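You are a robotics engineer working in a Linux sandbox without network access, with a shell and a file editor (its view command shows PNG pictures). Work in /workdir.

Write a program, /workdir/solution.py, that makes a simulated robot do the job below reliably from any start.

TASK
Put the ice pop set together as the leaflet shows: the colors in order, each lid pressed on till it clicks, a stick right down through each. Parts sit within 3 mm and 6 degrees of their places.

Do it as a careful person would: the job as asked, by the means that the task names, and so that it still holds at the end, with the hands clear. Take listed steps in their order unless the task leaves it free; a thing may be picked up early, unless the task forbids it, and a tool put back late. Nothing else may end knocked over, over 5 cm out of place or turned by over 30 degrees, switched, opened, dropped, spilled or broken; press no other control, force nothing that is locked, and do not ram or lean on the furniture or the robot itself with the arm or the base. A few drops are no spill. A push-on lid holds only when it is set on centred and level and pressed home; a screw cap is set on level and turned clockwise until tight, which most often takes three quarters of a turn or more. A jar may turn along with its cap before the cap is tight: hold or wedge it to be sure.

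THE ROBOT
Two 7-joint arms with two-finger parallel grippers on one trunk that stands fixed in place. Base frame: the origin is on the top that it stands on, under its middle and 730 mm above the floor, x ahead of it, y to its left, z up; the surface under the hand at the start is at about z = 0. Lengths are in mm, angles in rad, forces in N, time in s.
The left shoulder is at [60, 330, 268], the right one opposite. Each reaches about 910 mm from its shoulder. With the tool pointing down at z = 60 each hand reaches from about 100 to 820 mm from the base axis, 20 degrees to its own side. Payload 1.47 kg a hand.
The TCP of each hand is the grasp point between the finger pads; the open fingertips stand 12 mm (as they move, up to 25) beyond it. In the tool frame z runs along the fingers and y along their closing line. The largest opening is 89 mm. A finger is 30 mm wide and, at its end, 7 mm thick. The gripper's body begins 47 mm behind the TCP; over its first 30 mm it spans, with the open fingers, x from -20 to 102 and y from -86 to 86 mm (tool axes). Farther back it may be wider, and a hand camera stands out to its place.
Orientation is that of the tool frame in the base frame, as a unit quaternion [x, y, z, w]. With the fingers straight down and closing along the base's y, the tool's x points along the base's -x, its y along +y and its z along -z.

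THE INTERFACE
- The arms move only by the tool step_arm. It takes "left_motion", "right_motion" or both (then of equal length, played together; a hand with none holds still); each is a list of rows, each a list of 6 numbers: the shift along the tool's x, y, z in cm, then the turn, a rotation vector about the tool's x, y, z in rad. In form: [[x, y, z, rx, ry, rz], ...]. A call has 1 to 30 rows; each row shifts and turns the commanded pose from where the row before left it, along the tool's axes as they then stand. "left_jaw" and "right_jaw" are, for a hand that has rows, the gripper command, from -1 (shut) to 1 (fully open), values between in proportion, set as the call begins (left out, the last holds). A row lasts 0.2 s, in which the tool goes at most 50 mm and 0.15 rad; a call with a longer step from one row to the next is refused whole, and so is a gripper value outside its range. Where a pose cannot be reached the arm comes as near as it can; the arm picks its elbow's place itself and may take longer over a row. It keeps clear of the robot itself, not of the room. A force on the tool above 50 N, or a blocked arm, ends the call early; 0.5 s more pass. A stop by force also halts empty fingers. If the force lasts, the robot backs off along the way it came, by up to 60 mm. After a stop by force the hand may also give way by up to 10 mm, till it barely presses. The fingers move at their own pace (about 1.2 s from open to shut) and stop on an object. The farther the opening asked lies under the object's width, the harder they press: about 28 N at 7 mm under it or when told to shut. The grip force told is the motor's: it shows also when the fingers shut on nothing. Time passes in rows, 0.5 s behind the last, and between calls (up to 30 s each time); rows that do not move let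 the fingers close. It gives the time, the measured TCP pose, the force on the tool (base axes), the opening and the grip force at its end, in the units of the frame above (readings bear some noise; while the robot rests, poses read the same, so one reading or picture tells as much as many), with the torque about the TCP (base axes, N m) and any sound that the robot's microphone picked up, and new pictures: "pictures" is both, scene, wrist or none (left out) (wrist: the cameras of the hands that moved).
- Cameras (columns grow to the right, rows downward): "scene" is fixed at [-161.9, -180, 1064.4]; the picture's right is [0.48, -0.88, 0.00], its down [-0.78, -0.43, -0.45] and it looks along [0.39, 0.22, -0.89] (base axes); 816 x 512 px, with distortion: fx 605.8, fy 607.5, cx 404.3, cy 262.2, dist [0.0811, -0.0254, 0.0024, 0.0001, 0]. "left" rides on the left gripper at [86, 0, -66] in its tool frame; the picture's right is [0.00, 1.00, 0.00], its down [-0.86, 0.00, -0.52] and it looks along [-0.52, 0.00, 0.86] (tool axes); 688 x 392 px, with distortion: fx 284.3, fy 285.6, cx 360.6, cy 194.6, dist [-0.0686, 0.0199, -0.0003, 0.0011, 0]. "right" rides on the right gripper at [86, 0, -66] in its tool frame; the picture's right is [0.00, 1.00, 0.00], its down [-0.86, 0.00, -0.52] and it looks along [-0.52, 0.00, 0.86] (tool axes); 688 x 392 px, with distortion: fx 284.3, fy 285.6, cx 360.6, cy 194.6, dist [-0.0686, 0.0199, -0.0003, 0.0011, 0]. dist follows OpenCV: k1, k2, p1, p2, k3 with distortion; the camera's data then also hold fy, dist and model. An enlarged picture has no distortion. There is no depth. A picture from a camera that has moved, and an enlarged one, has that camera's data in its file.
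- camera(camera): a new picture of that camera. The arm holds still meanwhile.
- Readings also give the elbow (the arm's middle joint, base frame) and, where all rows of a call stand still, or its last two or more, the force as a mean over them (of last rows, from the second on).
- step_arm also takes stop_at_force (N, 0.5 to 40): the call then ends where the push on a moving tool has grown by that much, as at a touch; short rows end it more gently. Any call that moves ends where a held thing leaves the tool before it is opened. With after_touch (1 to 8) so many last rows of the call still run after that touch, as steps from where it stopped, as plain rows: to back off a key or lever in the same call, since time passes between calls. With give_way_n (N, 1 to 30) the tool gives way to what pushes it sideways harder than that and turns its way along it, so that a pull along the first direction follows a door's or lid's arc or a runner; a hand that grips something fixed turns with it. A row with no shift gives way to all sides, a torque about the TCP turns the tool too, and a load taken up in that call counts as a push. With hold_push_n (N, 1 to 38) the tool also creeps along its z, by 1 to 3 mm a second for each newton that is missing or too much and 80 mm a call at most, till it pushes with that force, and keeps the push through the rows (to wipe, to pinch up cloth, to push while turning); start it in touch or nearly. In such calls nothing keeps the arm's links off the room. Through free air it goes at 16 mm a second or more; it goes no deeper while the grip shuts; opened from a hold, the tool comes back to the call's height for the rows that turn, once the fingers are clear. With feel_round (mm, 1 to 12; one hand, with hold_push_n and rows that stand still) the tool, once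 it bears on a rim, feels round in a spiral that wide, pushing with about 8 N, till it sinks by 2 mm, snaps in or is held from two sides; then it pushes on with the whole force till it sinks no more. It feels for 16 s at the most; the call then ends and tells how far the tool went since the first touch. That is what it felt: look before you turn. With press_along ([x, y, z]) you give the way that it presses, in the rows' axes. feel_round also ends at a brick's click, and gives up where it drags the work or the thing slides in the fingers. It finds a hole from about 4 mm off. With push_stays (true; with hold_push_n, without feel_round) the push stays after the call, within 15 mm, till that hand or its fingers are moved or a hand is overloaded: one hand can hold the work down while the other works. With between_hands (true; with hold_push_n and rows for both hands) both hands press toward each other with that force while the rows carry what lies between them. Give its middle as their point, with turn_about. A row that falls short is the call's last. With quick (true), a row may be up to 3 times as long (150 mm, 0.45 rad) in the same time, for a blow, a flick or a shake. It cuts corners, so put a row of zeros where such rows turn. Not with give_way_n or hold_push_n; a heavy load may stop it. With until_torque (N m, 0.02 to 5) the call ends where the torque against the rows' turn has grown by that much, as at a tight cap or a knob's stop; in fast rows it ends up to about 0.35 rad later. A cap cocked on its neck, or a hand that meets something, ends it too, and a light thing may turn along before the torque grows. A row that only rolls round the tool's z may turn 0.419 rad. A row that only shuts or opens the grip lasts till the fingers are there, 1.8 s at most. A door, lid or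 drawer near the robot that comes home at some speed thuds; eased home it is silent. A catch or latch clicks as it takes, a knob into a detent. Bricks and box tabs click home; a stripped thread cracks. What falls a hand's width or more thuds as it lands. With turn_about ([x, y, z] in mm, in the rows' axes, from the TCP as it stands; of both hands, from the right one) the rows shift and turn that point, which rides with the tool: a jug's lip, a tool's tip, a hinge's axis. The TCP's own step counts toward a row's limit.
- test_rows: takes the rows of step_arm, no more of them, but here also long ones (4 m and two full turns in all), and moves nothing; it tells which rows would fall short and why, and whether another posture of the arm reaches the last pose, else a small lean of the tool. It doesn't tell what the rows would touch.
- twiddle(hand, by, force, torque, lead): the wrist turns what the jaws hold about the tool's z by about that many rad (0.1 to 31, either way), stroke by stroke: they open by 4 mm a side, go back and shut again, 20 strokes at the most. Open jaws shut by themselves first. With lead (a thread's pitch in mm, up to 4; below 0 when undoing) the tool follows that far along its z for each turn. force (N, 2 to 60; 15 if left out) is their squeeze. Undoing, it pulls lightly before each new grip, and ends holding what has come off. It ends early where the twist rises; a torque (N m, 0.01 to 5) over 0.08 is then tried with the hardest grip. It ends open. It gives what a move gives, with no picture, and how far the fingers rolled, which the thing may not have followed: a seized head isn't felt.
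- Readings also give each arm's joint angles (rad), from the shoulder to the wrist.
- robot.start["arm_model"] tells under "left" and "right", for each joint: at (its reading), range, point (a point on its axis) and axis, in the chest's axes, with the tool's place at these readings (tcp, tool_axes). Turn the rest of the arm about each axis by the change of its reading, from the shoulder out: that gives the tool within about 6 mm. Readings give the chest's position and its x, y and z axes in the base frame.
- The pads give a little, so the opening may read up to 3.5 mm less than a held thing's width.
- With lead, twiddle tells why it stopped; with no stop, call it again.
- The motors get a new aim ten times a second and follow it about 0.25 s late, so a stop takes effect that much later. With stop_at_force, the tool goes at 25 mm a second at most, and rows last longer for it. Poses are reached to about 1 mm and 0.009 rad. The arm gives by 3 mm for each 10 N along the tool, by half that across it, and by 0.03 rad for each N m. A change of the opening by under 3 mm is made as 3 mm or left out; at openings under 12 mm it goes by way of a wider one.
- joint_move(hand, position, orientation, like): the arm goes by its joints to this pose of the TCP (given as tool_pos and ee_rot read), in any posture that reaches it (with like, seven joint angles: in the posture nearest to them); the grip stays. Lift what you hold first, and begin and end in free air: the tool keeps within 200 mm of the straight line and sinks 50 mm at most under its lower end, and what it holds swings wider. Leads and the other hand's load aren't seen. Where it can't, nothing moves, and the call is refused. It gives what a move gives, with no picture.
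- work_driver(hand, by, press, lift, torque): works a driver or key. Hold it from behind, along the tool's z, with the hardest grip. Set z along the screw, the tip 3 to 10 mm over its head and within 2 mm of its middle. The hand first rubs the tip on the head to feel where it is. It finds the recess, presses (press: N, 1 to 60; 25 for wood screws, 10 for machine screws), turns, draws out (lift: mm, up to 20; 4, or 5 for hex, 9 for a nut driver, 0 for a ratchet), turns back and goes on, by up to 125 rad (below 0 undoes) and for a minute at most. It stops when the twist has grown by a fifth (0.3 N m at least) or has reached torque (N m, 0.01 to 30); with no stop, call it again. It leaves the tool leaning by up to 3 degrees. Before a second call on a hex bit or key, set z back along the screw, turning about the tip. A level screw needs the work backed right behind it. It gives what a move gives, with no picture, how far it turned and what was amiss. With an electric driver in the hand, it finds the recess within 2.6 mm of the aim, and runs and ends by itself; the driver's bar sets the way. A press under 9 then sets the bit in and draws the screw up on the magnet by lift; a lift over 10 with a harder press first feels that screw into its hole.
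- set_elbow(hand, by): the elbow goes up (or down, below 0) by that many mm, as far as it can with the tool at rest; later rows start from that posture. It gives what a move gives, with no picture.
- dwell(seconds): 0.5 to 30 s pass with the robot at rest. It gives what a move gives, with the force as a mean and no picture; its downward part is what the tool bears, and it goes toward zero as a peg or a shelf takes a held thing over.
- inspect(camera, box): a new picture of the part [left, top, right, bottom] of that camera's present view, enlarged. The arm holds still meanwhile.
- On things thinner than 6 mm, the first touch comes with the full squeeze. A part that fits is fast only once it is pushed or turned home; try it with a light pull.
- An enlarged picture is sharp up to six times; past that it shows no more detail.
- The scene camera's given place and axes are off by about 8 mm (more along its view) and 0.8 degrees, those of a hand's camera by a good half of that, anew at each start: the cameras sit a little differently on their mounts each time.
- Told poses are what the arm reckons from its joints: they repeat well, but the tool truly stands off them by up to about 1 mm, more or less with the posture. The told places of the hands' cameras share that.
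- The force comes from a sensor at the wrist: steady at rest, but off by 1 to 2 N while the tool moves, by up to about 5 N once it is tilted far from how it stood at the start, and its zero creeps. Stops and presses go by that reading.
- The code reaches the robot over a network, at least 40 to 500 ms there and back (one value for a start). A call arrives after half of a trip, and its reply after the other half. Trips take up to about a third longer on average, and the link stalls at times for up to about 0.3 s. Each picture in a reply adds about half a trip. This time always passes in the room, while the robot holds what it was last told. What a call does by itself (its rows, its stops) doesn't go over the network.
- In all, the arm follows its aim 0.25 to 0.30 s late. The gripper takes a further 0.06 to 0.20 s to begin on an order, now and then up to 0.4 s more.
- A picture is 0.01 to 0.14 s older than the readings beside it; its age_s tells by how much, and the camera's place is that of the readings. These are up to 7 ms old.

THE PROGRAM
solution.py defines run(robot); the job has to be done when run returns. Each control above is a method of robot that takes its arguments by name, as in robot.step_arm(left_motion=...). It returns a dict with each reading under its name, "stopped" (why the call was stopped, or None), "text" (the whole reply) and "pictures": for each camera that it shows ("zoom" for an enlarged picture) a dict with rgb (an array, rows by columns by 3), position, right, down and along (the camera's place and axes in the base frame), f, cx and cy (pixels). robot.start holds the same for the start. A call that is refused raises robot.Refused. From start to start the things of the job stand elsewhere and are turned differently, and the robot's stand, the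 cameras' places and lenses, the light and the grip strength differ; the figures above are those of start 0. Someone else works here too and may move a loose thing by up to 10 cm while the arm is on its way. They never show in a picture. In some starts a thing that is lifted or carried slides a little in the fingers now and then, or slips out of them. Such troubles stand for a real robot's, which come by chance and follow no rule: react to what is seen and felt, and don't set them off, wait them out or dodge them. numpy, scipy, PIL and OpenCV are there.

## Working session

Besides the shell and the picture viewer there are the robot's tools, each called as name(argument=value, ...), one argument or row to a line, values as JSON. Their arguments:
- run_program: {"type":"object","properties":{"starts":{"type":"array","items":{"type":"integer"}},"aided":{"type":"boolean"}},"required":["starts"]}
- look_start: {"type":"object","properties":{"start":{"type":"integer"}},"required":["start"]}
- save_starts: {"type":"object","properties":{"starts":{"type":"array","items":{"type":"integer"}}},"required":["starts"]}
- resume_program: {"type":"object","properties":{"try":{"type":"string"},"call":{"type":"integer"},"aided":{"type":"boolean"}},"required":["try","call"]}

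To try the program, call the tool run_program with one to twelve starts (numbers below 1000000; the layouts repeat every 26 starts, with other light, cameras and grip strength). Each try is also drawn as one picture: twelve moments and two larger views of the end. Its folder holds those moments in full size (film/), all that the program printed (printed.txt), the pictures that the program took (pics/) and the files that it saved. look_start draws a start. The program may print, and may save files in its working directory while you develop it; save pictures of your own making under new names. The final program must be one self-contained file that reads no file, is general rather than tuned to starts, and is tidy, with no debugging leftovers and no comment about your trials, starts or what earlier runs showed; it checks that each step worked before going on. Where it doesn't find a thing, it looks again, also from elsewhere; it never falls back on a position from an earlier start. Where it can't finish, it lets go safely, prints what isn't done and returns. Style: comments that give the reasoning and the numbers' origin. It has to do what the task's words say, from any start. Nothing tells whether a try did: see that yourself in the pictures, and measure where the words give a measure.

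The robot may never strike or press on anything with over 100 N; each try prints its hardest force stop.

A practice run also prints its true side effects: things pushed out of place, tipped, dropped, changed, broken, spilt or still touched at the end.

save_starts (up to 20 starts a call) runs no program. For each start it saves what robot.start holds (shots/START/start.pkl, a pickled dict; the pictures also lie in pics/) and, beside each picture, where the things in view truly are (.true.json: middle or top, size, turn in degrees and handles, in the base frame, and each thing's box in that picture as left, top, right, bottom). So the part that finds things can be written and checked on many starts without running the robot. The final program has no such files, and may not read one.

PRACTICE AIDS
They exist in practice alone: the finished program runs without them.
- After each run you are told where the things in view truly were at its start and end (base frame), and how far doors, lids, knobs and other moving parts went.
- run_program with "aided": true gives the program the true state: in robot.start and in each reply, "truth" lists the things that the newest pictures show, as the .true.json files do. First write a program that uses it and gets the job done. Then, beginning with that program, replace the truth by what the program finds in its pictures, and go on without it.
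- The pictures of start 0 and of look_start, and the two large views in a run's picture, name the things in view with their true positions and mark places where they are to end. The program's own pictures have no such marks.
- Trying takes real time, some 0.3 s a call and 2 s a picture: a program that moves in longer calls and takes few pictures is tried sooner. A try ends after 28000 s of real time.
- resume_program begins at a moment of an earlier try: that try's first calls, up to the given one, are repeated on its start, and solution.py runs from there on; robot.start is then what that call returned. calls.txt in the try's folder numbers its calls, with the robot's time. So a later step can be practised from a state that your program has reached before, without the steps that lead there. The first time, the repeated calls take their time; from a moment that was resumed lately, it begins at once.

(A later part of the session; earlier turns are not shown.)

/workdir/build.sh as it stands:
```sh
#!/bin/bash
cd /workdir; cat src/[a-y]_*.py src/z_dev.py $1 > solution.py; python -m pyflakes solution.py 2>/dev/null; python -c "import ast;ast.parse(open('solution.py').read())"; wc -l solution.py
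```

run_program(
  starts=[104,105,106,107,108,109,110,111,112],
)

```text
start 104: the program ran to its end; ended at 1120 s after 802 calls; force stops 0; side effects: none; picture: runs/058_start104/film.png
truly, at the start (base frame, mm): drip tray middle [260.0, 24.0, 9.0], turned -84.0 degrees; end stand middle [331.0, 374.0, 41.0], turned 134.0 degrees; end stand middle [364.0, 298.0, 41.0], turned 67.0 degrees; rack plate middle [405.0, 1.0, 5.0], turned -95.0 degrees; red pop mold middle [450.0, 248.0, 40.0], turned 85.0 degrees; wooden stick middle [396.0, -209.0, 73.0], turned -77.0 degrees; orange pop mold middle [113.0, -6.0, 40.0], turned -36.0 degrees; wooden stick middle [404.0, -245.0, 73.0], turned -77.0 degrees; yellow pop mold middle [72.0, 193.0, 40.0], turned 96.0 degrees; wooden stick middle [412.0, -280.0, 73.0], turned -77.0 degrees; green pop mold middle [230.0, 307.0, 40.0], turned 94.0 degrees; wooden stick middle [420.0, -315.0, 73.0], turned -77.0 degrees; purple pop mold middle [79.0, 75.0, 40.0], turned -40.0 degrees; wooden stick middle [428.0, -350.0, 73.0], turned -77.0 degrees; red mold lid middle [262.0, -292.0, 12.0], turned -73.0 degrees; orange mold lid middle [159.0, -413.0, 12.0], turned 32.0 degrees
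truly, at the end (base frame, mm): drip tray middle [260.0, 25.0, 9.0], turned -84.0 degrees; end stand middle [247.0, 162.0, 45.0], turned 96.0 degrees; end stand middle [273.0, -112.0, 45.0], turned 96.0 degrees; rack plate middle [260.0, 26.0, 77.0], turned -84.0 degrees; red pop mold middle [249.0, 125.0, 60.0], turned 16.0 degrees; wooden stick middle [269.0, -75.0, 92.0], turned -38.0 degrees; orange pop mold middle [255.0, 76.0, 60.0], turned 64.0 degrees; wooden stick middle [265.0, -25.0, 92.0], turned -69.0 degrees; yellow pop mold middle [259.0, 24.0, 60.0], turned 84.0 degrees; wooden stick middle [259.0, 24.0, 92.0], turned -70.0 degrees; green pop mold middle [265.0, -25.0, 60.0], turned -167.0 degrees; wooden stick middle [255.0, 76.0, 92.0], turned -70.0 degrees; purple pop mold middle [268.0, -75.0, 60.0], turned -40.0 degrees; wooden stick middle [249.0, 124.0, 92.0], turned -69.0 degrees; red mold lid middle [249.0, 125.0, 103.0], turned -102.0 degrees; orange mold lid middle [255.0, 76.0, 103.0], turned 12.0 degrees

start 105: the program ran to its end; ended at 1284 s after 896 calls; force stops 0; side effects: none; picture: runs/058_start105/film.png
truly, at the start (base frame, mm): drip tray middle [286.0, 97.0, 9.0], turned -95.0 degrees; end stand middle [210.0, 334.0, 41.0], turned 157.0 degrees; end stand middle [250.0, 435.0, 41.0], turned -83.0 degrees; rack plate middle [416.0, 67.0, 5.0], turned -91.0 degrees; red pop mold middle [489.0, 193.0, 40.0], turned -85.0 degrees; wooden stick middle [381.0, -170.0, 73.0], turned -91.0 degrees; orange pop mold middle [157.0, 443.0, 40.0], turned 25.0 degrees; wooden stick middle [381.0, -206.0, 73.0], turned -91.0 degrees; yellow pop mold middle [475.0, 338.0, 40.0], turned -9.0 degrees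; wooden stick middle [380.0, -242.0, 73.0], turned -91.0 degrees; green pop mold middle [165.0, 139.0, 40.0], turned -111.0 degrees; wooden stick middle [380.0, -278.0, 73.0], turned -91.0 degrees; purple pop mold middle [289.0, 350.0, 40.0], turned -106.0 degrees; wooden stick middle [379.0, -314.0, 73.0], turned -91.0 degrees; red mold lid middle [260.0, -182.0, 12.0], turned -110.0 degrees; orange mold lid middle [192.0, -375.0, 12.0], turned 77.0 degrees
truly, at the end (base frame, mm): drip tray middle [286.0, 97.0, 9.0], turned -95.0 degrees; end stand middle [273.0, -40.0, 45.0], turned -95.0 degrees; end stand middle [298.0, 235.0, 45.0], turned -95.0 degrees; rack plate middle [286.0, 98.0, 77.0], turned -95.0 degrees; red pop mold middle [294.0, 196.0, 60.0], turned -79.0 degrees; wooden stick middle [278.0, -2.0, 92.0], turned -65.0 degrees; orange pop mold middle [290.0, 147.0, 60.0], turned 70.0 degrees; wooden stick middle [281.0, 48.0, 92.0], turned -80.0 degrees; yellow pop mold middle [285.0, 99.0, 60.0], turned 18.0 degrees; wooden stick middle [285.0, 98.0, 92.0], turned -79.0 degrees; green pop mold middle [281.0, 48.0, 60.0], turned -107.0 degrees; wooden stick middle [290.0, 147.0, 92.0], turned -79.0 degrees; purple pop mold middle [278.0, -1.0, 60.0], turned -108.0 degrees; wooden stick middle [293.0, 195.0, 92.0], turned -81.0 degrees; red mold lid middle [294.0, 196.0, 103.0], turned -133.0 degrees; orange mold lid middle [290.0, 147.0, 103.0], turned 106.0 degrees

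start 106: the program ran to its end; ended at 1454 s after 896 calls; force stops 0; side effects: none; picture: runs/058_start106/film.png
truly, at the start (base frame, mm): drip tray middle [310.0, -40.0, 9.0], turned -90.0 degrees; end stand middle [426.0, 184.0, 41.0], turned 6.0 degrees; end stand middle [479.0, 110.0, 41.0], turned -156.0 degrees; rack plate middle [421.0, -98.0, 5.0], turned -87.0 degrees; red pop mold middle [219.0, 128.0, 40.0], turned -82.0 degrees; wooden stick middle [384.0, -291.0, 73.0], turned -91.0 degrees; orange pop mold middle [207.0, 42.0, 40.0], turned -167.0 degrees; wooden stick middle [384.0, -327.0, 73.0], turned -91.0 degrees; yellow pop mold middle [241.0, 204.0, 40.0], turned -147.0 degrees; wooden stick middle [384.0, -363.0, 73.0], turned -91.0 degrees; green pop mold middle [487.0, 393.0, 40.0], turned -53.0 degrees; wooden stick middle [383.0, -399.0, 73.0], turned -91.0 degrees; purple pop mold middle [359.0, 352.0, 40.0], turned -49.0 degrees; wooden stick middle [383.0, -435.0, 73.0], turned -91.0 degrees; red mold lid middle [209.0, -187.0, 12.0], turned -62.0 degrees; orange mold lid middle [199.0, -449.0, 12.0], turned -152.0 degrees
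truly, at the end (base frame, mm): drip tray middle [310.0, -40.0, 9.0], turned -90.0 degrees; end stand middle [310.0, 98.0, 45.0], turned -90.0 degrees; end stand middle [310.0, -178.0, 45.0], turned -90.0 degrees; rack plate middle [310.0, -41.0, 77.0], turned -90.0 degrees; red pop mold middle [310.0, 59.0, 60.0], turned -100.0 degrees; wooden stick middle [308.0, -141.0, 92.0], turned -59.0 degrees; orange pop mold middle [310.0, 9.0, 60.0], turned 172.0 degrees; wooden stick middle [309.0, -91.0, 92.0], turned -74.0 degrees; yellow pop mold middle [311.0, -40.0, 60.0], turned 153.0 degrees; wooden stick middle [311.0, -41.0, 92.0], turned -72.0 degrees; green pop mold middle [309.0, -91.0, 60.0], turned -159.0 degrees; wooden stick middle [310.0, 8.0, 92.0], turned -75.0 degrees; purple pop mold middle [309.0, -140.0, 60.0], turned -107.0 degrees; wooden stick middle [310.0, 59.0, 92.0], turned -75.0 degrees; red mold lid middle [310.0, 59.0, 103.0], turned -112.0 degrees; orange mold lid middle [310.0, 9.0, 103.0], turned -54.0 degrees

start 107: the program ran to its end; ended at 806 s after 432 calls; force stops 0; side effects: none; picture: runs/058_start107/film.png
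truly, at the start (base frame, mm): drip tray middle [307.0, -136.0, 9.0], turned -46.0 degrees; end stand middle [309.0, 113.0, 41.0], turned -120.0 degrees; rack plate middle [359.0, -41.0, 5.0], turned -44.0 degrees; red pop mold middle [107.0, 199.0, 40.0], turned -131.0 degrees; wooden stick middle [541.0, -204.0, 73.0], turned -30.0 degrees; orange pop mold middle [181.0, -179.0, 40.0], turned 131.0 degrees; wooden stick middle [572.0, -222.0, 73.0], turned -30.0 degrees; yellow pop mold middle [222.0, 150.0, 40.0], turned 76.0 degrees; wooden stick middle [604.0, -240.0, 73.0], turned -30.0 degrees; green pop mold middle [64.0, -181.0, 40.0], turned -167.0 degrees; wooden stick middle [635.0, -258.0, 73.0], turned -30.0 degrees; purple pop mold middle [143.0, 63.0, 40.0], turned 52.0 degrees; wooden stick middle [666.0, -276.0, 73.0], turned -30.0 degrees; red mold lid middle [406.0, -328.0, 12.0], turned -55.0 degrees; orange mold lid middle [398.0, -526.0, 12.0], turned -26.0 degrees; yellow mold lid middle [459.0, -389.0, 12.0], turned -58.0 degrees
truly, at the end (base frame, mm): drip tray middle [307.0, -136.0, 9.0], turned -46.0 degrees; end stand middle [404.0, -235.0, 45.0], turned -46.0 degrees; end stand middle [212.0, -37.0, 45.0], turned -46.0 degrees; rack plate middle [309.0, -136.0, 77.0], turned -46.0 degrees; red pop mold middle [240.0, -64.0, 60.0], turned -101.0 degrees; wooden stick middle [541.0, -204.0, 73.0], turned -30.0 degrees; orange pop mold middle [274.0, -101.0, 60.0], turned 160.0 degrees; wooden stick middle [572.0, -222.0, 73.0], turned -30.0 degrees; yellow pop mold middle [309.0, -136.0, 60.0], turned -125.0 degrees; wooden stick middle [604.0, -240.0, 73.0], turned -30.0 degrees; green pop mold middle [344.0, -173.0, 60.0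], turned 57.0 degrees; wooden stick middle [635.0, -258.0, 73.0], turned -30.0 degrees; purple pop mold middle [64.0, -5.0, 18.0], turned -6.0 degrees; wooden stick middle [666.0, -276.0, 73.0], turned -30.0 degrees; red mold lid middle [406.0, -328.0, 12.0], turned -55.0 degrees; orange mold lid middle [398.0, -526.0, 12.0], turned -26.0 degrees
Not finished: no hand can take the purple mold to its place.
Not in place: purple mold, red lid, orange lid, yellow lid, green lid, purple lid, stick, stick, stick, stick, stick

start 108: the program ran to its end; ended at 1647 s after 942 calls; force stops 0; side effects: none; picture: runs/058_start108/film.png
truly, at the start (base frame, mm): drip tray middle [307.0, 155.0, 9.0], turned -97.0 degrees; end stand middle [285.0, 488.0, 41.0], turned -124.0 degrees; end stand middle [383.0, 409.0, 41.0], turned -165.0 degrees; rack plate middle [419.0, 161.0, 5.0], turned 90.0 degrees; red pop mold middle [174.0, 251.0, 40.0], turned 16.0 degrees; wooden stick middle [556.0, -58.0, 73.0], turned -129.0 degrees; wooden stick middle [533.0, -86.0, 73.0], turned -129.0 degrees; yellow pop mold middle [145.0, 537.0, 40.0], turned -63.0 degrees; wooden stick middle [510.0, -114.0, 73.0], turned -129.0 degrees; green pop mold middle [265.0, 552.0, 40.0], turned -90.0 degrees; wooden stick middle [487.0, -142.0, 73.0], turned -129.0 degrees; purple pop mold middle [457.0, 548.0, 40.0], turned 44.0 degrees; wooden stick middle [464.0, -170.0, 73.0], turned -129.0 degrees; red mold lid middle [382.0, -107.0, 12.0], turned -110.0 degrees; orange mold lid middle [197.0, -268.0, 12.0], turned 159.0 degrees; green mold lid middle [89.0, 67.0, 12.0], turned 5.0 degrees
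truly, at the end (base frame, mm): drip tray middle [307.0, 155.0, 9.0], turned -97.0 degrees; end stand middle [323.0, 292.0, 45.0], turned 83.0 degrees; end stand middle [290.0, 18.0, 45.0], turned -97.0 degrees; rack plate middle [307.0, 154.0, 77.0], turned 83.0 degrees; red pop mold middle [317.0, 254.0, 60.0], turned 39.0 degrees; wooden stick middle [294.0, 53.0, 92.0], turned -111.0 degrees; orange pop mold middle [312.0, 205.0, 60.0], turned -109.0 degrees; wooden stick middle [314.0, 190.0, 7.0], turned 172.0 degrees; yellow pop mold middle [307.0, 153.0, 60.0], turned 129.0 degrees; wooden stick middle [307.0, 153.0, 92.0], turned -111.0 degrees; green pop mold middle [301.0, 105.0, 60.0], turned 174.0 degrees; wooden stick middle [313.0, 205.0, 92.0], turned -35.0 degrees; purple pop mold middle [294.0, 54.0, 60.0], turned -23.0 degrees; wooden stick middle [316.0, 254.0, 92.0], turned 15.0 degrees; red mold lid middle [317.0, 254.0, 103.0], turned -57.0 degrees; orange mold lid middle [312.0, 205.0, 103.0], turned 91.0 degrees
Not finished: no hand can take the stick to its place.
Not in place: stick

start 109: the program ran to its end; ended at 1377 s after 812 calls; force stops 0; side effects: none; picture: runs/058_start109/film.png
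truly, at the start (base frame, mm): drip tray middle [304.0, -42.0, 9.0], turned -92.0 degrees; end stand middle [341.0, 195.0, 41.0], turned -10.0 degrees; end stand middle [317.0, 330.0, 41.0], turned -154.0 degrees; rack plate middle [445.0, -35.0, 5.0], turned 87.0 degrees; red pop mold middle [226.0, 176.0, 40.0], turned -177.0 degrees; wooden stick middle [418.0, -234.0, 73.0], turned -92.0 degrees; orange pop mold middle [179.0, -108.0, 40.0], turned 147.0 degrees; wooden stick middle [417.0, -270.0, 73.0], turned -92.0 degrees; yellow pop mold middle [92.0, 74.0, 40.0], turned 0.0 degrees; wooden stick middle [415.0, -305.0, 73.0], turned -92.0 degrees; green pop mold middle [95.0, 216.0, 40.0], turned 56.0 degrees; wooden stick middle [414.0, -341.0, 73.0], turned -92.0 degrees; purple pop mold middle [163.0, 33.0, 40.0], turned 60.0 degrees; wooden stick middle [412.0, -377.0, 73.0], turned -92.0 degrees; red mold lid middle [320.0, -318.0, 12.0], turned -107.0 degrees; orange mold lid middle [232.0, -483.0, 12.0], turned -6.0 degrees
truly, at the end (base frame, mm): drip tray middle [303.0, -42.0, 9.0], turned -92.0 degrees; end stand middle [298.0, -180.0, 45.0], turned 88.0 degrees; end stand middle [309.0, 96.0, 45.0], turned 88.0 degrees; rack plate middle [303.0, -43.0, 77.0], turned 88.0 degrees; red pop mold middle [307.0, 57.0, 60.0], turned -165.0 degrees; wooden stick middle [298.0, -143.0, 92.0], turned -63.0 degrees; orange pop mold middle [304.0, 8.0, 60.0], turned 130.0 degrees; wooden stick middle [300.0, -93.0, 92.0], turned -58.0 degrees; yellow pop mold middle [302.0, -43.0, 60.0], turned -10.0 degrees; wooden stick middle [302.0, -43.0, 91.0], turned -68.0 degrees; green pop mold middle [300.0, -93.0, 60.0], turned 42.0 degrees; wooden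 stick middle [304.0, 7.0, 92.0], turned -78.0 degrees; purple pop mold middle [298.0, -143.0, 60.0], turned 56.0 degrees; wooden stick middle [307.0, 57.0, 92.0], turned -78.0 degrees; red mold lid middle [307.0, 57.0, 103.0], turned -115.0 degrees; orange mold lid middle [304.0, 8.0, 103.0], turned 124.0 degrees

start 110: the program ran to its end; ended at 1067 s after 764 calls; force stops 0; side effects: none; picture: runs/058_start110/film.png
truly, at the start (base frame, mm): drip tray middle [244.0, -138.0, 9.0], turned -50.0 degrees; end stand middle [-118.0, 86.0, 41.0], turned 8.0 degrees; end stand middle [54.0, -137.0, 41.0], turned 163.0 degrees; rack plate middle [358.0, -60.0, 5.0], turned -34.0 degrees; red pop mold middle [212.0, 104.0, 40.0], turned -100.0 degrees; wooden stick middle [506.0, -227.0, 73.0], turned -28.0 degrees; orange pop mold middle [223.0, -337.0, 40.0], turned 158.0 degrees; wooden stick middle [538.0, -245.0, 73.0], turned -28.0 degrees; yellow pop mold middle [89.0, 74.0, 40.0], turned 80.0 degrees; wooden stick middle [570.0, -262.0, 73.0], turned -28.0 degrees; green pop mold middle [128.0, -240.0, 40.0], turned -59.0 degrees; wooden stick middle [601.0, -279.0, 73.0], turned -28.0 degrees; purple pop mold middle [92.0, 196.0, 40.0], turned 8.0 degrees; wooden stick middle [633.0, -296.0, 73.0], turned -28.0 degrees; red mold lid middle [469.0, -372.0, 12.0], turned -43.0 degrees; orange mold lid middle [317.0, -541.0, 12.0], turned 121.0 degrees
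truly, at the end (base frame, mm): drip tray middle [244.0, -138.0, 9.0], turned -50.0 degrees; end stand middle [156.0, -31.0, 45.0], turned 130.0 degrees; end stand middle [332.0, -244.0, 45.0], turned 130.0 degrees; rack plate middle [244.0, -138.0, 77.0], turned -50.0 degrees; red pop mold middle [180.0, -61.0, 60.0], turned -75.0 degrees; wooden stick middle [307.0, -214.0, 92.0], turned -20.0 degrees; orange pop mold middle [212.0, -99.0, 60.0], turned -73.0 degrees; wooden stick middle [275.0, -176.0, 92.0], turned -49.0 degrees; yellow pop mold middle [245.0, -138.0, 60.0], turned 106.0 degrees; wooden stick middle [246.0, -138.0, 92.0], turned -35.0 degrees; green pop mold middle [276.0, -176.0, 60.0], turned -22.0 degrees; wooden stick middle [211.0, -99.0, 92.0], turned -38.0 degrees; purple pop mold middle [307.0, -215.0, 60.0], turned -129.0 degrees; wooden stick middle [179.0, -61.0, 92.0], turned -5.0 degrees; red mold lid middle [180.0, -61.0, 103.0], turned 88.0 degrees; orange mold lid middle [212.0, -99.0, 103.0], turned -140.0 degrees

start 111: the program ran to its end; ended at 1927 s after 1055 calls; force stops 0; side effects: none; picture: runs/058_start111/film.png
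truly, at the start (base frame, mm): drip tray middle [309.0, -21.0, 9.0], turned -89.0 degrees; end stand middle [544.0, 290.0, 41.0], turned -174.0 degrees; end stand middle [268.0, 192.0, 41.0], turned -111.0 degrees; rack plate middle [431.0, -92.0, 5.0], turned -80.0 degrees; red pop mold middle [354.0, 229.0, 40.0], turned 15.0 degrees; wooden stick middle [431.0, -307.0, 73.0], turned -107.0 degrees; orange pop mold middle [185.0, 39.0, 40.0], turned -98.0 degrees; wooden stick middle [420.0, -341.0, 73.0], turned -107.0 degrees; yellow pop mold middle [83.0, 79.0, 40.0], turned -26.0 degrees; wooden stick middle [410.0, -376.0, 73.0], turned -107.0 degrees; green pop mold middle [413.0, 136.0, 40.0], turned -170.0 degrees; wooden stick middle [399.0, -410.0, 73.0], turned -107.0 degrees; purple pop mold middle [191.0, 225.0, 40.0], turned -60.0 degrees; wooden stick middle [388.0, -444.0, 73.0], turned -107.0 degrees; red mold lid middle [294.0, -285.0, 12.0], turned -94.0 degrees; orange mold lid middle [185.0, -521.0, 12.0], turned 165.0 degrees
truly, at the end (base frame, mm): drip tray middle [310.0, -21.0, 9.0], turned -89.0 degrees; end stand middle [308.0, 117.0, 45.0], turned 91.0 degrees; end stand middle [311.0, -159.0, 45.0], turned -89.0 degrees; rack plate middle [310.0, -21.0, 77.0], turned -89.0 degrees; red pop mold middle [308.0, 78.0, 60.0], turned -15.0 degrees; wooden stick middle [311.0, -121.0, 92.0], turned -60.0 degrees; orange pop mold middle [308.0, 29.0, 60.0], turned -80.0 degrees; wooden stick middle [309.0, -69.0, 92.0], turned -73.0 degrees; yellow pop mold middle [308.0, -20.0, 60.0], turned 44.0 degrees; wooden stick middle [308.0, -20.0, 92.0], turned -77.0 degrees; green pop mold middle [309.0, -70.0, 60.0], turned -165.0 degrees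; wooden stick middle [308.0, 28.0, 92.0], turned -77.0 degrees; purple pop mold middle [310.0, -121.0, 60.0], turned -75.0 degrees; wooden stick middle [308.0, 78.0, 92.0], turned -110.0 degrees; red mold lid middle [308.0, 78.0, 103.0], turned -110.0 degrees; orange mold lid middle [308.0, 29.0, 103.0], turned -42.0 degrees

start 112: the program ran to its end; ended at 1378 s after 912 calls; force stops 0; side effects: none; picture: runs/058_start112/film.png
truly, at the start (base frame, mm): drip tray middle [318.0, -136.0, 9.0], turned -90.0 degrees; end stand middle [204.0, -154.0, 41.0], turned 1.0 degrees; end stand middle [172.0, 142.0, 41.0], turned -57.0 degrees; rack plate middle [421.0, -168.0, 5.0], turned -89.0 degrees; red pop mold middle [339.0, 191.0, 40.0], turned 159.0 degrees; wooden stick middle [505.0, -376.0, 73.0], turned -115.0 degrees; orange pop mold middle [432.0, 216.0, 40.0], turned -44.0 degrees; wooden stick middle [490.0, -409.0, 73.0], turned -115.0 degrees; wooden stick middle [475.0, -441.0, 73.0], turned -115.0 degrees; green pop mold middle [507.0, 213.0, 40.0], turned 12.0 degrees; wooden stick middle [460.0, -474.0, 73.0], turned -115.0 degrees; purple pop mold middle [131.0, 43.0, 40.0], turned -137.0 degrees; wooden stick middle [445.0, -507.0, 73.0], turned -115.0 degrees; red mold lid middle [336.0, -353.0, 12.0], turned -82.0 degrees; yellow mold lid middle [258.0, -484.0, 12.0], turned 22.0 degrees; purple mold lid middle [285.0, -565.0, 12.0], turned -38.0 degrees
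truly, at the end (base frame, mm): drip tray middle [319.0, -136.0, 9.0], turned -90.0 degrees; end stand middle [319.0, -274.0, 45.0], turned 90.0 degrees; end stand middle [319.0, 2.0, 45.0], turned -90.0 degrees; rack plate middle [319.0, -136.0, 77.0], turned -90.0 degrees; red pop mold middle [320.0, -37.0, 60.0], turned -134.0 degrees; wooden stick middle [319.0, -238.0, 92.0], turned -91.0 degrees; orange pop mold middle [319.0, -87.0, 60.0], turned -112.0 degrees; wooden stick middle [319.0, -187.0, 91.0], turned -66.0 degrees; yellow pop mold middle [319.0, -136.0, 60.0], turned -51.0 degrees; wooden stick middle [319.0, -136.0, 92.0], turned -61.0 degrees; green pop mold middle [320.0, -186.0, 60.0], turned -75.0 degrees; wooden stick middle [319.0, -87.0, 92.0], turned -61.0 degrees; purple pop mold middle [320.0, -238.0, 60.0], turned -123.0 degrees; wooden stick middle [320.0, -38.0, 92.0], turned -60.0 degrees; red mold lid middle [320.0, -37.0, 103.0], turned 74.0 degrees; orange mold lid middle [319.0, -87.0, 103.0], turned -123.0 degrees
```

View /workdir/runs/058_start107/film.png

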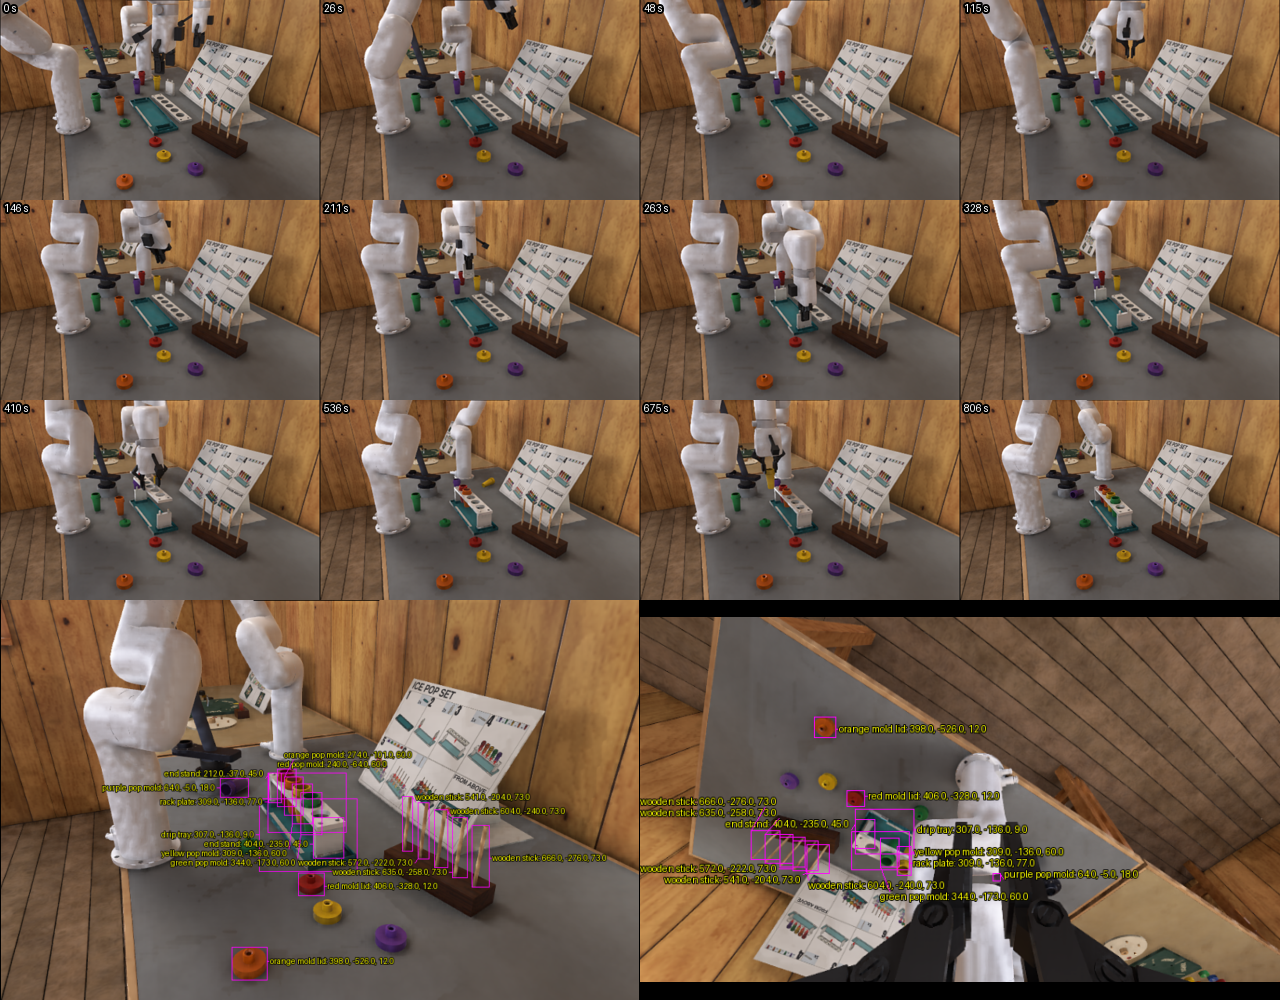

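View /workdir/runs/058_start108/film.png

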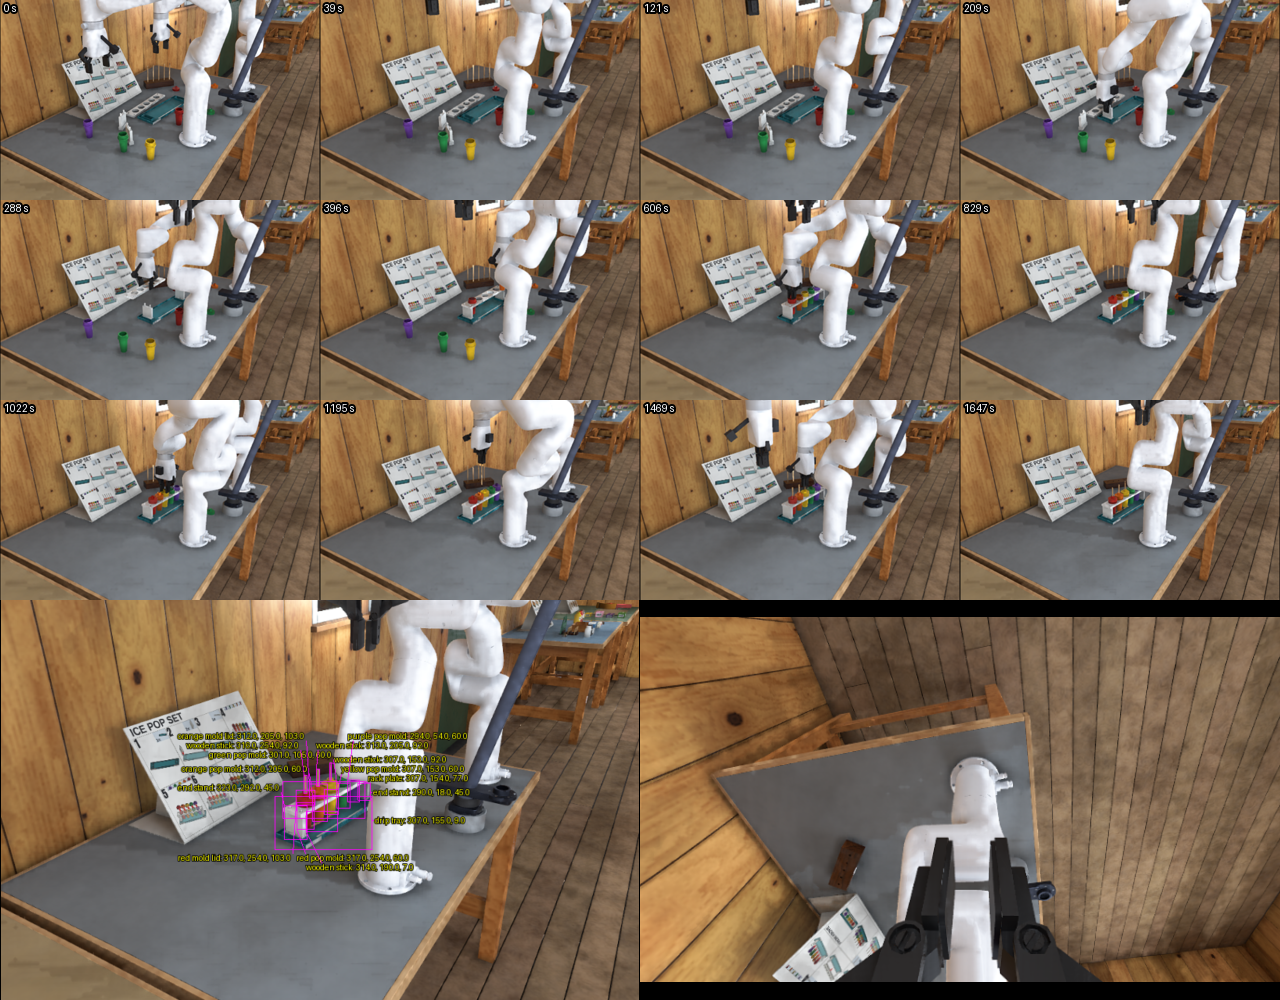

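```bash
cd /workdir && ls runs/058_start107 runs/058_start107/film && tail -50 runs/058_start107/calls.txt | cut -c1-220; cat src/z_dev.py; cat tmp/main_full.py; cat tmp/res2.sh tmp/off.py
```

```text
runs/058_start107:
calls.txt
film
film.png
pics
printed.txt
solution.py

runs/058_start107/film:
00_0s.png
01_26s.png
02_48s.png
03_115s.png
04_146s.png
05_211s.png
06_263s.png
07_328s.png
08_410s.png
09_536s.png
10_675s.png
11_806s.png
383 711.0 s inspect
384 712.9 s step_arm
385 714.7 s step_arm
386 717.3 s step_arm
387 719.7 s joint_move
388 721.3 s joint_move
389 722.5 s dwell
390 722.8 s inspect
391 724.5 s joint_move
392 725.8 s dwell
393 726.1 s inspect
394 727.8 s joint_move
395 728.1 s test_rows
396 729.6 s step_arm
397 733.9 s step_arm
398 735.2 s step_arm
399 737.0 s step_arm
400 739.0 s step_arm
401 739.3 s inspect
402 741.2 s step_arm
403 743.0 s joint_move
404 745.4 s joint_move
405 746.8 s joint_move
406 748.0 s dwell
407 748.3 s inspect
408 750.5 s joint_move
409 750.8 s test_rows
410 752.4 s step_arm
411 752.6 s inspect
412 754.4 s step_arm
413 756.3 s step_arm
414 758.8 s step_arm
415 760.4 s step_arm
416 761.8 s step_arm
417 763.3 s joint_move
418 767.3 s joint_move
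419 768.6 s dwell
420 768.9 s camera
421 772.0 s joint_move
422 774.6 s joint_move
423 777.3 s joint_move
424 780.2 s joint_move
425 782.2 s joint_move
426 783.8 s step_arm
427 785.0 s dwell
428 785.3 s camera
429 787.8 s joint_move
430 789.0 s dwell
431 789.3 s camera
432 805.9 s joint_move


# DEV
import pickle, time, builtins, warnings
warnings.filterwarnings('ignore',message='Gimbal')
LOG=open('log.txt','w')
def log(*a): builtins.print(*a,file=LOG,flush=True)
def note(*args):
    out=[]
    for a in args:
        if isinstance(a,np.ndarray) and a.shape==(4,4):
            out.append(str(np.round(np.r_[a[:3,3],Rotation.from_matrix(a[:3,:3]).as_euler('ZYX',degrees=True)],1).tolist()))
        elif isinstance(a,(np.ndarray,tuple)): out.append(str(np.round(np.array(a,float),2).tolist()))
        elif isinstance(a,(float,np.floating)): out.append('%.2f'%a)
        else: out.append(str(a))
    log(*out)
class Spy:
    def __init__(s,robot):
        s.r=robot; s.start=robot.start; s.Refused=robot.Refused; s.n=0
    def __getattr__(s,name):
        def f(**k):
            try: r=getattr(s.r,name)(**k)
            except s.r.Refused as e:
                s.n+=1; log('   #%d REFUSED'%s.n,name,{a:np.round(b,2).tolist() if isinstance(b,list) else b for a,b in k.items() if 'motion' not in a},e); raise
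            s.n+=1
            if name=='test_rows': return r
            extra=[l[:120] for l in r['text'].split('\n') if l and not l.startswith('stopped') and not l.startswith(('left_','right_','chest','time_s','truth')) and 'joints allow' not in l]
            h=k.get('hand') or k.get('camera') or ('left' if 'left_motion' in k else 'right')
            if name in('step_arm','joint_move'):
                log('   #%d t=%.1f %s %s'%(s.n,r['time_s'],name[:5],h[0]),r[h+'_tool_pos'],'F',r[h+'_contact_force'],'gap',r[h+'_finger_gap'],'q',np.round(r[h+'_joint angles'],2).tolist(),{a:b for a,b in k.items() if a not in('hand','position','orientation','like') and 'motion' not in a} or '',(r['stopped'] or '')[:75],extra or '')
            elif name in('camera','inspect'): log('   #%d'%s.n,name,h,k.get('box',''))
            return r
        return f
import os
KEPT=[0]
def keep(view,thing,others):
    KEPT[0]+=1; os.makedirs('fits',exist_ok=True)
    im=np.clip(view.rgb*view.gray,0,255).astype(np.uint8)[:,:,::-1].copy(); raw=im.copy()
    e=Edges(view,thing,Solids(others+view.robot))
    if len(e.points):
        e.match(thing.pose,3); m=e.misses(thing.pose); p=view.project(carry(thing.pose,e.points))
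        for q,w,mm in zip(p,e.weight,m):
            cv2.circle(im,tuple(np.rint(q*16).astype(int)),14,(0,255,0) if w>.5 and abs(mm)<0.8+0.2*view.scale_at(thing.middle) else ((0,255,255) if w>.5 else (255,0,255)),-1,cv2.LINE_AA,4)
    cv2.putText(im,'%d %s'%(KEPT[0],thing.name),(5,20),0,.7,(255,255,255),2)
    cv2.imwrite('fits/%03d.jpg'%KEPT[0],im); log('      fit picture',KEPT[0])
def keep_case(view,thing,others,spread,about):
    os.makedirs('cases',exist_ok=True)
    pickle.dump(dict(n=KEPT[0]+1,f=view.focal[0],told=view.told,mount=view.arm.mount,gap=view.arm.gap,gray=view.gray,thing=(thing.name,thing.pose),others=[(t.name,t.pose) for t in others],spread=spread,about=about,held=thing is view.arm.load),open('cases/%03d.pkl'%(KEPT[0]+1),'wb'))
def state_of(w):
    return dict(things=[(t.name,t.pose,t.seated) for t in w.things],more=[(t.base and w.things.index(t.base),t.former) for t in w.things],stands=[w.things.index(s) for s in w.stands],mounts=[a.mount for a in w.arms],sides=w.sides,start=w.dev_start,n=w.robot.n,readings={k:v for k,v in w.readings.items() if k!='pictures'})
def checkpoint(w,name):
    pickle.dump(state_of(w),open('cp_%03d.pkl'%w.robot.n,'wb')); log('CHECKPOINT',w.robot.n,name,'t',w.readings['time_s'],'cpu %.0f'%time.process_time())
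def restore(cls,robot,path):
    S=pickle.load(open(path,'rb')); spy=Spy(robot); spy.start=dict(S['start']); spy.start.update(robot.start); spy.start.update(S['readings']); spy.n=S['n']
    w=cls(spy); w.dev_start=S['start']; w.sides=S['sides']
    for t,(n,p,s) in zip(w.things,S['things']): t.pose,t.seated=p,s
    for t in w.things:
        if t.seated: t.base=w.tray
    for t,(b,f) in zip(w.things,S.get('more',[])): t.base,t.former=b and w.things[b],f
    w.floor=85
    w.stands=[w.things[k] for k in S['stands']]
    for a,m in zip(w.arms,S['mounts']): a.mount=m
    for a in w.arms: w.look(a)
    return w
def truth_in_tray(robot):
    T=[]
    for c in ('scene','left','right'):
        r=robot.camera(camera=c)['truth']; T+=r if isinstance(r,list) else r['things']
    T={(t['name'],tuple(t['centre'])):t for t in T}
    tray=[t for t in T.values() if t['name']=='drip tray'][0]; F=inverse(frame(tray['centre'],tray['yaw']))
    out=[]
    for (n,c),t in sorted(T.items()):
        p=carry(F,c); pitch=138 if 'stand' in n else 50
        if abs(p[1])<20 and n!='drip tray' and 'stick' not in n: out.append('%s(%.1f %.1f)'%(n[:3]+n[-3],p[0]-pitch*round(p[0]/pitch),p[1]))
    log('TRUTH tray',tray['centre'],tray['yaw'],*out)
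def run(robot):
    import traceback
    w=Assembly(Spy(robot)); w.dev_start={k:v for k,v in robot.start.items() if k!='pictures'}
    keepv=[]; look=w.look
    def look2(arm):
        v=look(arm); keepv.append((w.robot.n,arm.hand,dict((k,x) for k,x in w.readings.items() if k not in('pictures',)))); return v
    w.look=look2
    try:
        try: w.find_everything()
        finally: pickle.dump(dict(keep=keepv,start=w.dev_start,sides=w.sides,things=[(th.name,th.pose) for th in w.things],mounts=[a.mount for a in w.arms]),open('survey.pkl','wb'))
        checkpoint(w,'survey')
        w.assemble(); w.withdraw()
    except Exception:
        log(traceback.format_exc()); print(traceback.format_exc()[-300:])
#!/bin/bash
# res2.sh RUN CP STEPS: resume and stop after so many steps
cat > /workdir/tmp/main_r.py <<EOT
def run(robot):
    import traceback
    w=restore(Assembly,robot,'$(ls /workdir/runs/$1*/cp_$2.pkl)')
    steps=w.steps; w.steps=lambda: itertools.islice(steps(),$3); w.centre_molds=lambda: None
    try: w.assemble(); w.withdraw()
    except Exception:
        log(traceback.format_exc()); print(traceback.format_exc()[-300:])
EOT
/workdir/build.sh tmp/main_r.py
# offline workplace from a checkpoint
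exec(open('/workdir/tmp/dev.py').read())
def offline(path,cls=None):
    S=pickle.load(open(path,'rb'))
    class R:
        class Refused(Exception): pass
        start=dict(S['start'])
    R.start.update(S['readings'])
    w=(cls or Assembly)(R); w.sides=S['sides']
    for t,(n,p,s) in zip(w.things,S['things']): t.pose,t.seated=p,s
    for t,(b,f) in zip(w.things,S.get('more',[])): t.base,t.former=b and w.things[b],f
    w.stands=[w.things[k] for k in S['stands']]; w.floor=85
    d=os.path.dirname(path)
    for a,m in zip(w.arms,S['mounts']):
        a.mount=m; a.view=View(loadpic(sorted(glob.glob(d+'/pics/*_%s.png'%a.hand))[-1]),m,10)
    return w
def P(p): return np.round(np.r_[p[:3,3],Rotation.from_matrix(p[:3,:3]).as_euler('ZYX',degrees=True)]).astype(int).tolist()
```

```bash
cd /workdir && ./build.sh tmp/main_full.py; cat tmp/sm.py | head -40; cat tmp/dev.py | head -30
```

```text
2563 solution.py
# compact summary of runs: sm.py RUNPREFIX
import sys,glob,re
for d in sorted(sum((glob.glob('/workdir/runs/%s*'%a) for a in sys.argv[1:]),[])):
    L=open(d+'/log.txt').read().split('\n'); out=[]; cur=None; n=0; low=[]
    for l in L:
        m=re.match(r'   #(\d+)',l)
        if m: n=int(m.group(1))
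        if l.startswith('PLAN'):
            m=re.match(r'PLAN (.*) (left|right) tilt (\S+) width (\S+) cost (\S+) (relay)?',l); nm=m.group(1).split(); nm=nm[0][0]+nm[1][0].upper() if len(nm)>1 else nm[0][2]
            out.append(' %s%s%s%s'%(nm,'<' if m.group(2)=='left' else '>',m.group(3) if m.group(3)!='0' else '','~' if m.group(6) else ''))
        elif l.startswith('TROUBLE'): out.append(' [#%d %s]'%(n,l[8:].replace('the ','').replace('in place ','').replace('does not go into its place','misfit').replace('is not where it was','missing').replace('slipped out of hand','DROP')[:70]))
        elif 'REFUSED' in l: out.append('!')
        elif l.startswith('test_rows') and 'every row' not in l: out.append('?')
        elif l.startswith('measure'):
            m=re.match(r'measure (.*) share (\S+)',l)
            if 0.25<float(m.group(2))<0.55: low.append('#%d %s %s'%(n,m.group(1),m.group(2)))
        elif l.startswith('calibrate'): out.append(' cal:'+' '.join(l.split(' [')[0].split()[-3:]))
        elif l.startswith('identify'):
            m=re.match(r'identify (.*) (\S+) (\S+) \[',l)
            if float(m.group(2))<0.5: low.append('id %s %s/%s'%m.groups())
        elif l.startswith('CHECKPOINT') and 'survey' in l: out.append(' survey#%d'%n)
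        elif l.startswith(('SEEN','NUDGE')): out.append('\n  '+l)
        elif re.match(r'[<\w>.]*(Error|Trouble|Missing|Blocked|Dropped|Misfit|Refused)',l): out.append('\n  END #%d %s'%(n,l[:150]))
    cp=[l for l in L if l.startswith('CHECKPOINT')]
    print(d.split('/')[-1]+':',''.join(out)); 
    if low: print('  low:','; '.join(low[:14]))
    if cp: print('  ',' '.join(cp[-1].split()[-4:]))
import json,glob,pickle,time,sys,os
exec(''.join(open(f).read() for f in sorted(glob.glob('/workdir/src/[a-y]_*.py'))))
np.set_printoptions(precision=2,suppress=True,linewidth=170)
def keep(*a): pass
def loadpic(f):
    d=json.load(open(f[:-4]+'.json')); d['rgb']=cv2.imread(f)[:,:,::-1].copy(); return d
def overlay(view,things,others=None,rgb=None,scale=1):
    im=np.clip(view.rgb*view.gray,0,255).astype(np.uint8)[:,:,::-1].copy() if rgb is None else rgb[:,:,::-1].copy()
    im=cv2.resize(im,None,fx=scale,fy=scale,interpolation=cv2.INTER_CUBIC)
    for t in things:
        e=Edges(view,t,others or Solids([]))
        if not len(e.points): continue
        e.match(t.pose,3); m=e.misses(t.pose); p=view.project(carry(t.pose,e.points))
        for q,w,mm in zip(p,e.weight,m):
            cv2.circle(im,tuple(np.rint(((q+.5)*scale-.5)*16).astype(int)),12,(0,255,0) if w>.5 and abs(mm)<1 else ((0,255,255) if w>.5 else (255,0,255)),-1,cv2.LINE_AA,4)
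    return im[::-1,::-1]
def sheet(ims,cols,out='/workdir/tmp/a.png'):
    H=max(i.shape[0] for i in ims); W=max(i.shape[1] for i in ims)
    ims=[np.pad(i,((0,H-i.shape[0]),(0,W-i.shape[1]),(0,0))) for i in ims]
    while len(ims)%cols: ims.append(ims[0]*0)
    cv2.imwrite(out,np.vstack([np.hstack(ims[i:i+cols]) for i in range(0,len(ims),cols)]))
def p6(p): return np.r_[p[:3,3],Rotation.from_matrix(p[:3,:3]).as_euler('ZYX',degrees=True)]
def s6(p): return np.r_[p[:3,3],Rotation.from_matrix(p[:3,:3]).as_rotvec(degrees=True)]
def note(*a): pass
def mkthing(n,p):
    sh={'leaflet':(BOARD,'paper'),'tray':(TRAY,'teal'),'stick block':(BLOCK,'brown'),'rack plate':(PLATE,'white'),'stand':(STAND,'white'),'stick':(STICK,'wood')}.get(n) or ({'mold':MOLD,'lid':LID}[n.split()[1]],n.split()[0])
    return Thing(n,*sh,pose=p)
_J={}
def load_case(run,n):
    c=pickle.load(open(f'/workdir/runs/{run}/cases/{n:03d}.pkl','rb'))
```

run_program(
  starts=[107,108],
)

```text
start 107: the program ran to its end; ended at 1155 s after 719 calls; force stops 0; side effects: none; picture: runs/059_start107/film.png
truly, at the start (base frame, mm): drip tray middle [307.0, -136.0, 9.0], turned -46.0 degrees; end stand middle [309.0, 113.0, 41.0], turned -120.0 degrees; rack plate middle [359.0, -41.0, 5.0], turned -44.0 degrees; red pop mold middle [107.0, 199.0, 40.0], turned -131.0 degrees; wooden stick middle [541.0, -204.0, 73.0], turned -30.0 degrees; orange pop mold middle [181.0, -179.0, 40.0], turned 131.0 degrees; wooden stick middle [572.0, -222.0, 73.0], turned -30.0 degrees; yellow pop mold middle [222.0, 150.0, 40.0], turned 76.0 degrees; wooden stick middle [604.0, -240.0, 73.0], turned -30.0 degrees; green pop mold middle [64.0, -181.0, 40.0], turned -167.0 degrees; wooden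 stick middle [635.0, -258.0, 73.0], turned -30.0 degrees; purple pop mold middle [143.0, 63.0, 40.0], turned 52.0 degrees; wooden stick middle [666.0, -276.0, 73.0], turned -30.0 degrees; red mold lid middle [406.0, -328.0, 12.0], turned -55.0 degrees; orange mold lid middle [398.0, -526.0, 12.0], turned -26.0 degrees; yellow mold lid middle [459.0, -389.0, 12.0], turned -58.0 degrees
truly, at the end (base frame, mm): drip tray middle [308.0, -136.0, 9.0], turned -46.0 degrees; end stand middle [404.0, -235.0, 45.0], turned -46.0 degrees; end stand middle [212.0, -38.0, 45.0], turned -46.0 degrees; rack plate middle [308.0, -137.0, 77.0], turned -46.0 degrees; red pop mold middle [239.0, -64.0, 60.0], turned -101.0 degrees; wooden stick middle [377.0, -208.0, 92.0], turned -15.0 degrees; orange pop mold middle [274.0, -101.0, 60.0], turned -179.0 degrees; wooden stick middle [342.0, -173.0, 92.0], turned -61.0 degrees; yellow pop mold middle [309.0, -137.0, 60.0], turned -43.0 degrees; wooden stick middle [309.0, -136.0, 92.0], turned -48.0 degrees; green pop mold middle [342.0, -172.0, 60.0], turned 58.0 degrees; wooden stick middle [273.0, -100.0, 92.0], turned -48.0 degrees; purple pop mold middle [377.0, -208.0, 60.0], turned -25.0 degrees; wooden stick middle [238.0, -64.0, 92.0], turned -13.0 degrees; red mold lid middle [239.0, -64.0, 103.0], turned -40.0 degrees; orange mold lid middle [274.0, -101.0, 103.0], turned 89.0 degrees

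start 108: the program ran to its end; ended at 1285 s after 781 calls; force stops 0; side effects: none; picture: runs/059_start108/film.png
truly, at the start (base frame, mm): drip tray middle [307.0, 155.0, 9.0], turned -97.0 degrees; end stand middle [285.0, 488.0, 41.0], turned -124.0 degrees; end stand middle [383.0, 409.0, 41.0], turned -165.0 degrees; rack plate middle [419.0, 161.0, 5.0], turned 90.0 degrees; red pop mold middle [174.0, 251.0, 40.0], turned 16.0 degrees; wooden stick middle [556.0, -58.0, 73.0], turned -129.0 degrees; wooden stick middle [533.0, -86.0, 73.0], turned -129.0 degrees; yellow pop mold middle [145.0, 537.0, 40.0], turned -63.0 degrees; wooden stick middle [510.0, -114.0, 73.0], turned -129.0 degrees; green pop mold middle [265.0, 552.0, 40.0], turned -90.0 degrees; wooden stick middle [487.0, -142.0, 73.0], turned -129.0 degrees; purple pop mold middle [457.0, 548.0, 40.0], turned 44.0 degrees; wooden stick middle [464.0, -170.0, 73.0], turned -129.0 degrees; red mold lid middle [382.0, -107.0, 12.0], turned -110.0 degrees; orange mold lid middle [197.0, -268.0, 12.0], turned 159.0 degrees; green mold lid middle [89.0, 67.0, 12.0], turned 5.0 degrees
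truly, at the end (base frame, mm): drip tray middle [307.0, 155.0, 9.0], turned -97.0 degrees; end stand middle [322.0, 292.0, 45.0], turned 84.0 degrees; end stand middle [291.0, 18.0, 45.0], turned -97.0 degrees; rack plate middle [306.0, 156.0, 77.0], turned 83.0 degrees; red pop mold middle [319.0, 255.0, 60.0], turned 38.0 degrees; wooden stick middle [296.0, 55.0, 92.0], turned -96.0 degrees; orange pop mold middle [311.0, 205.0, 60.0], turned -102.0 degrees; wooden stick middle [301.0, 105.0, 92.0], turned -111.0 degrees; yellow pop mold middle [307.0, 156.0, 60.0], turned 126.0 degrees; wooden stick middle [307.0, 155.0, 92.0], turned -94.0 degrees; green pop mold middle [301.0, 106.0, 60.0], turned 167.0 degrees; wooden stick middle [311.0, 204.0, 92.0], turned -112.0 degrees; purple pop mold middle [296.0, 56.0, 60.0], turned -23.0 degrees; wooden stick middle [318.0, 255.0, 92.0], turned -7.0 degrees; red mold lid middle [319.0, 255.0, 103.0], turned -59.0 degrees; orange mold lid middle [311.0, 205.0, 103.0], turned -72.0 degrees
```

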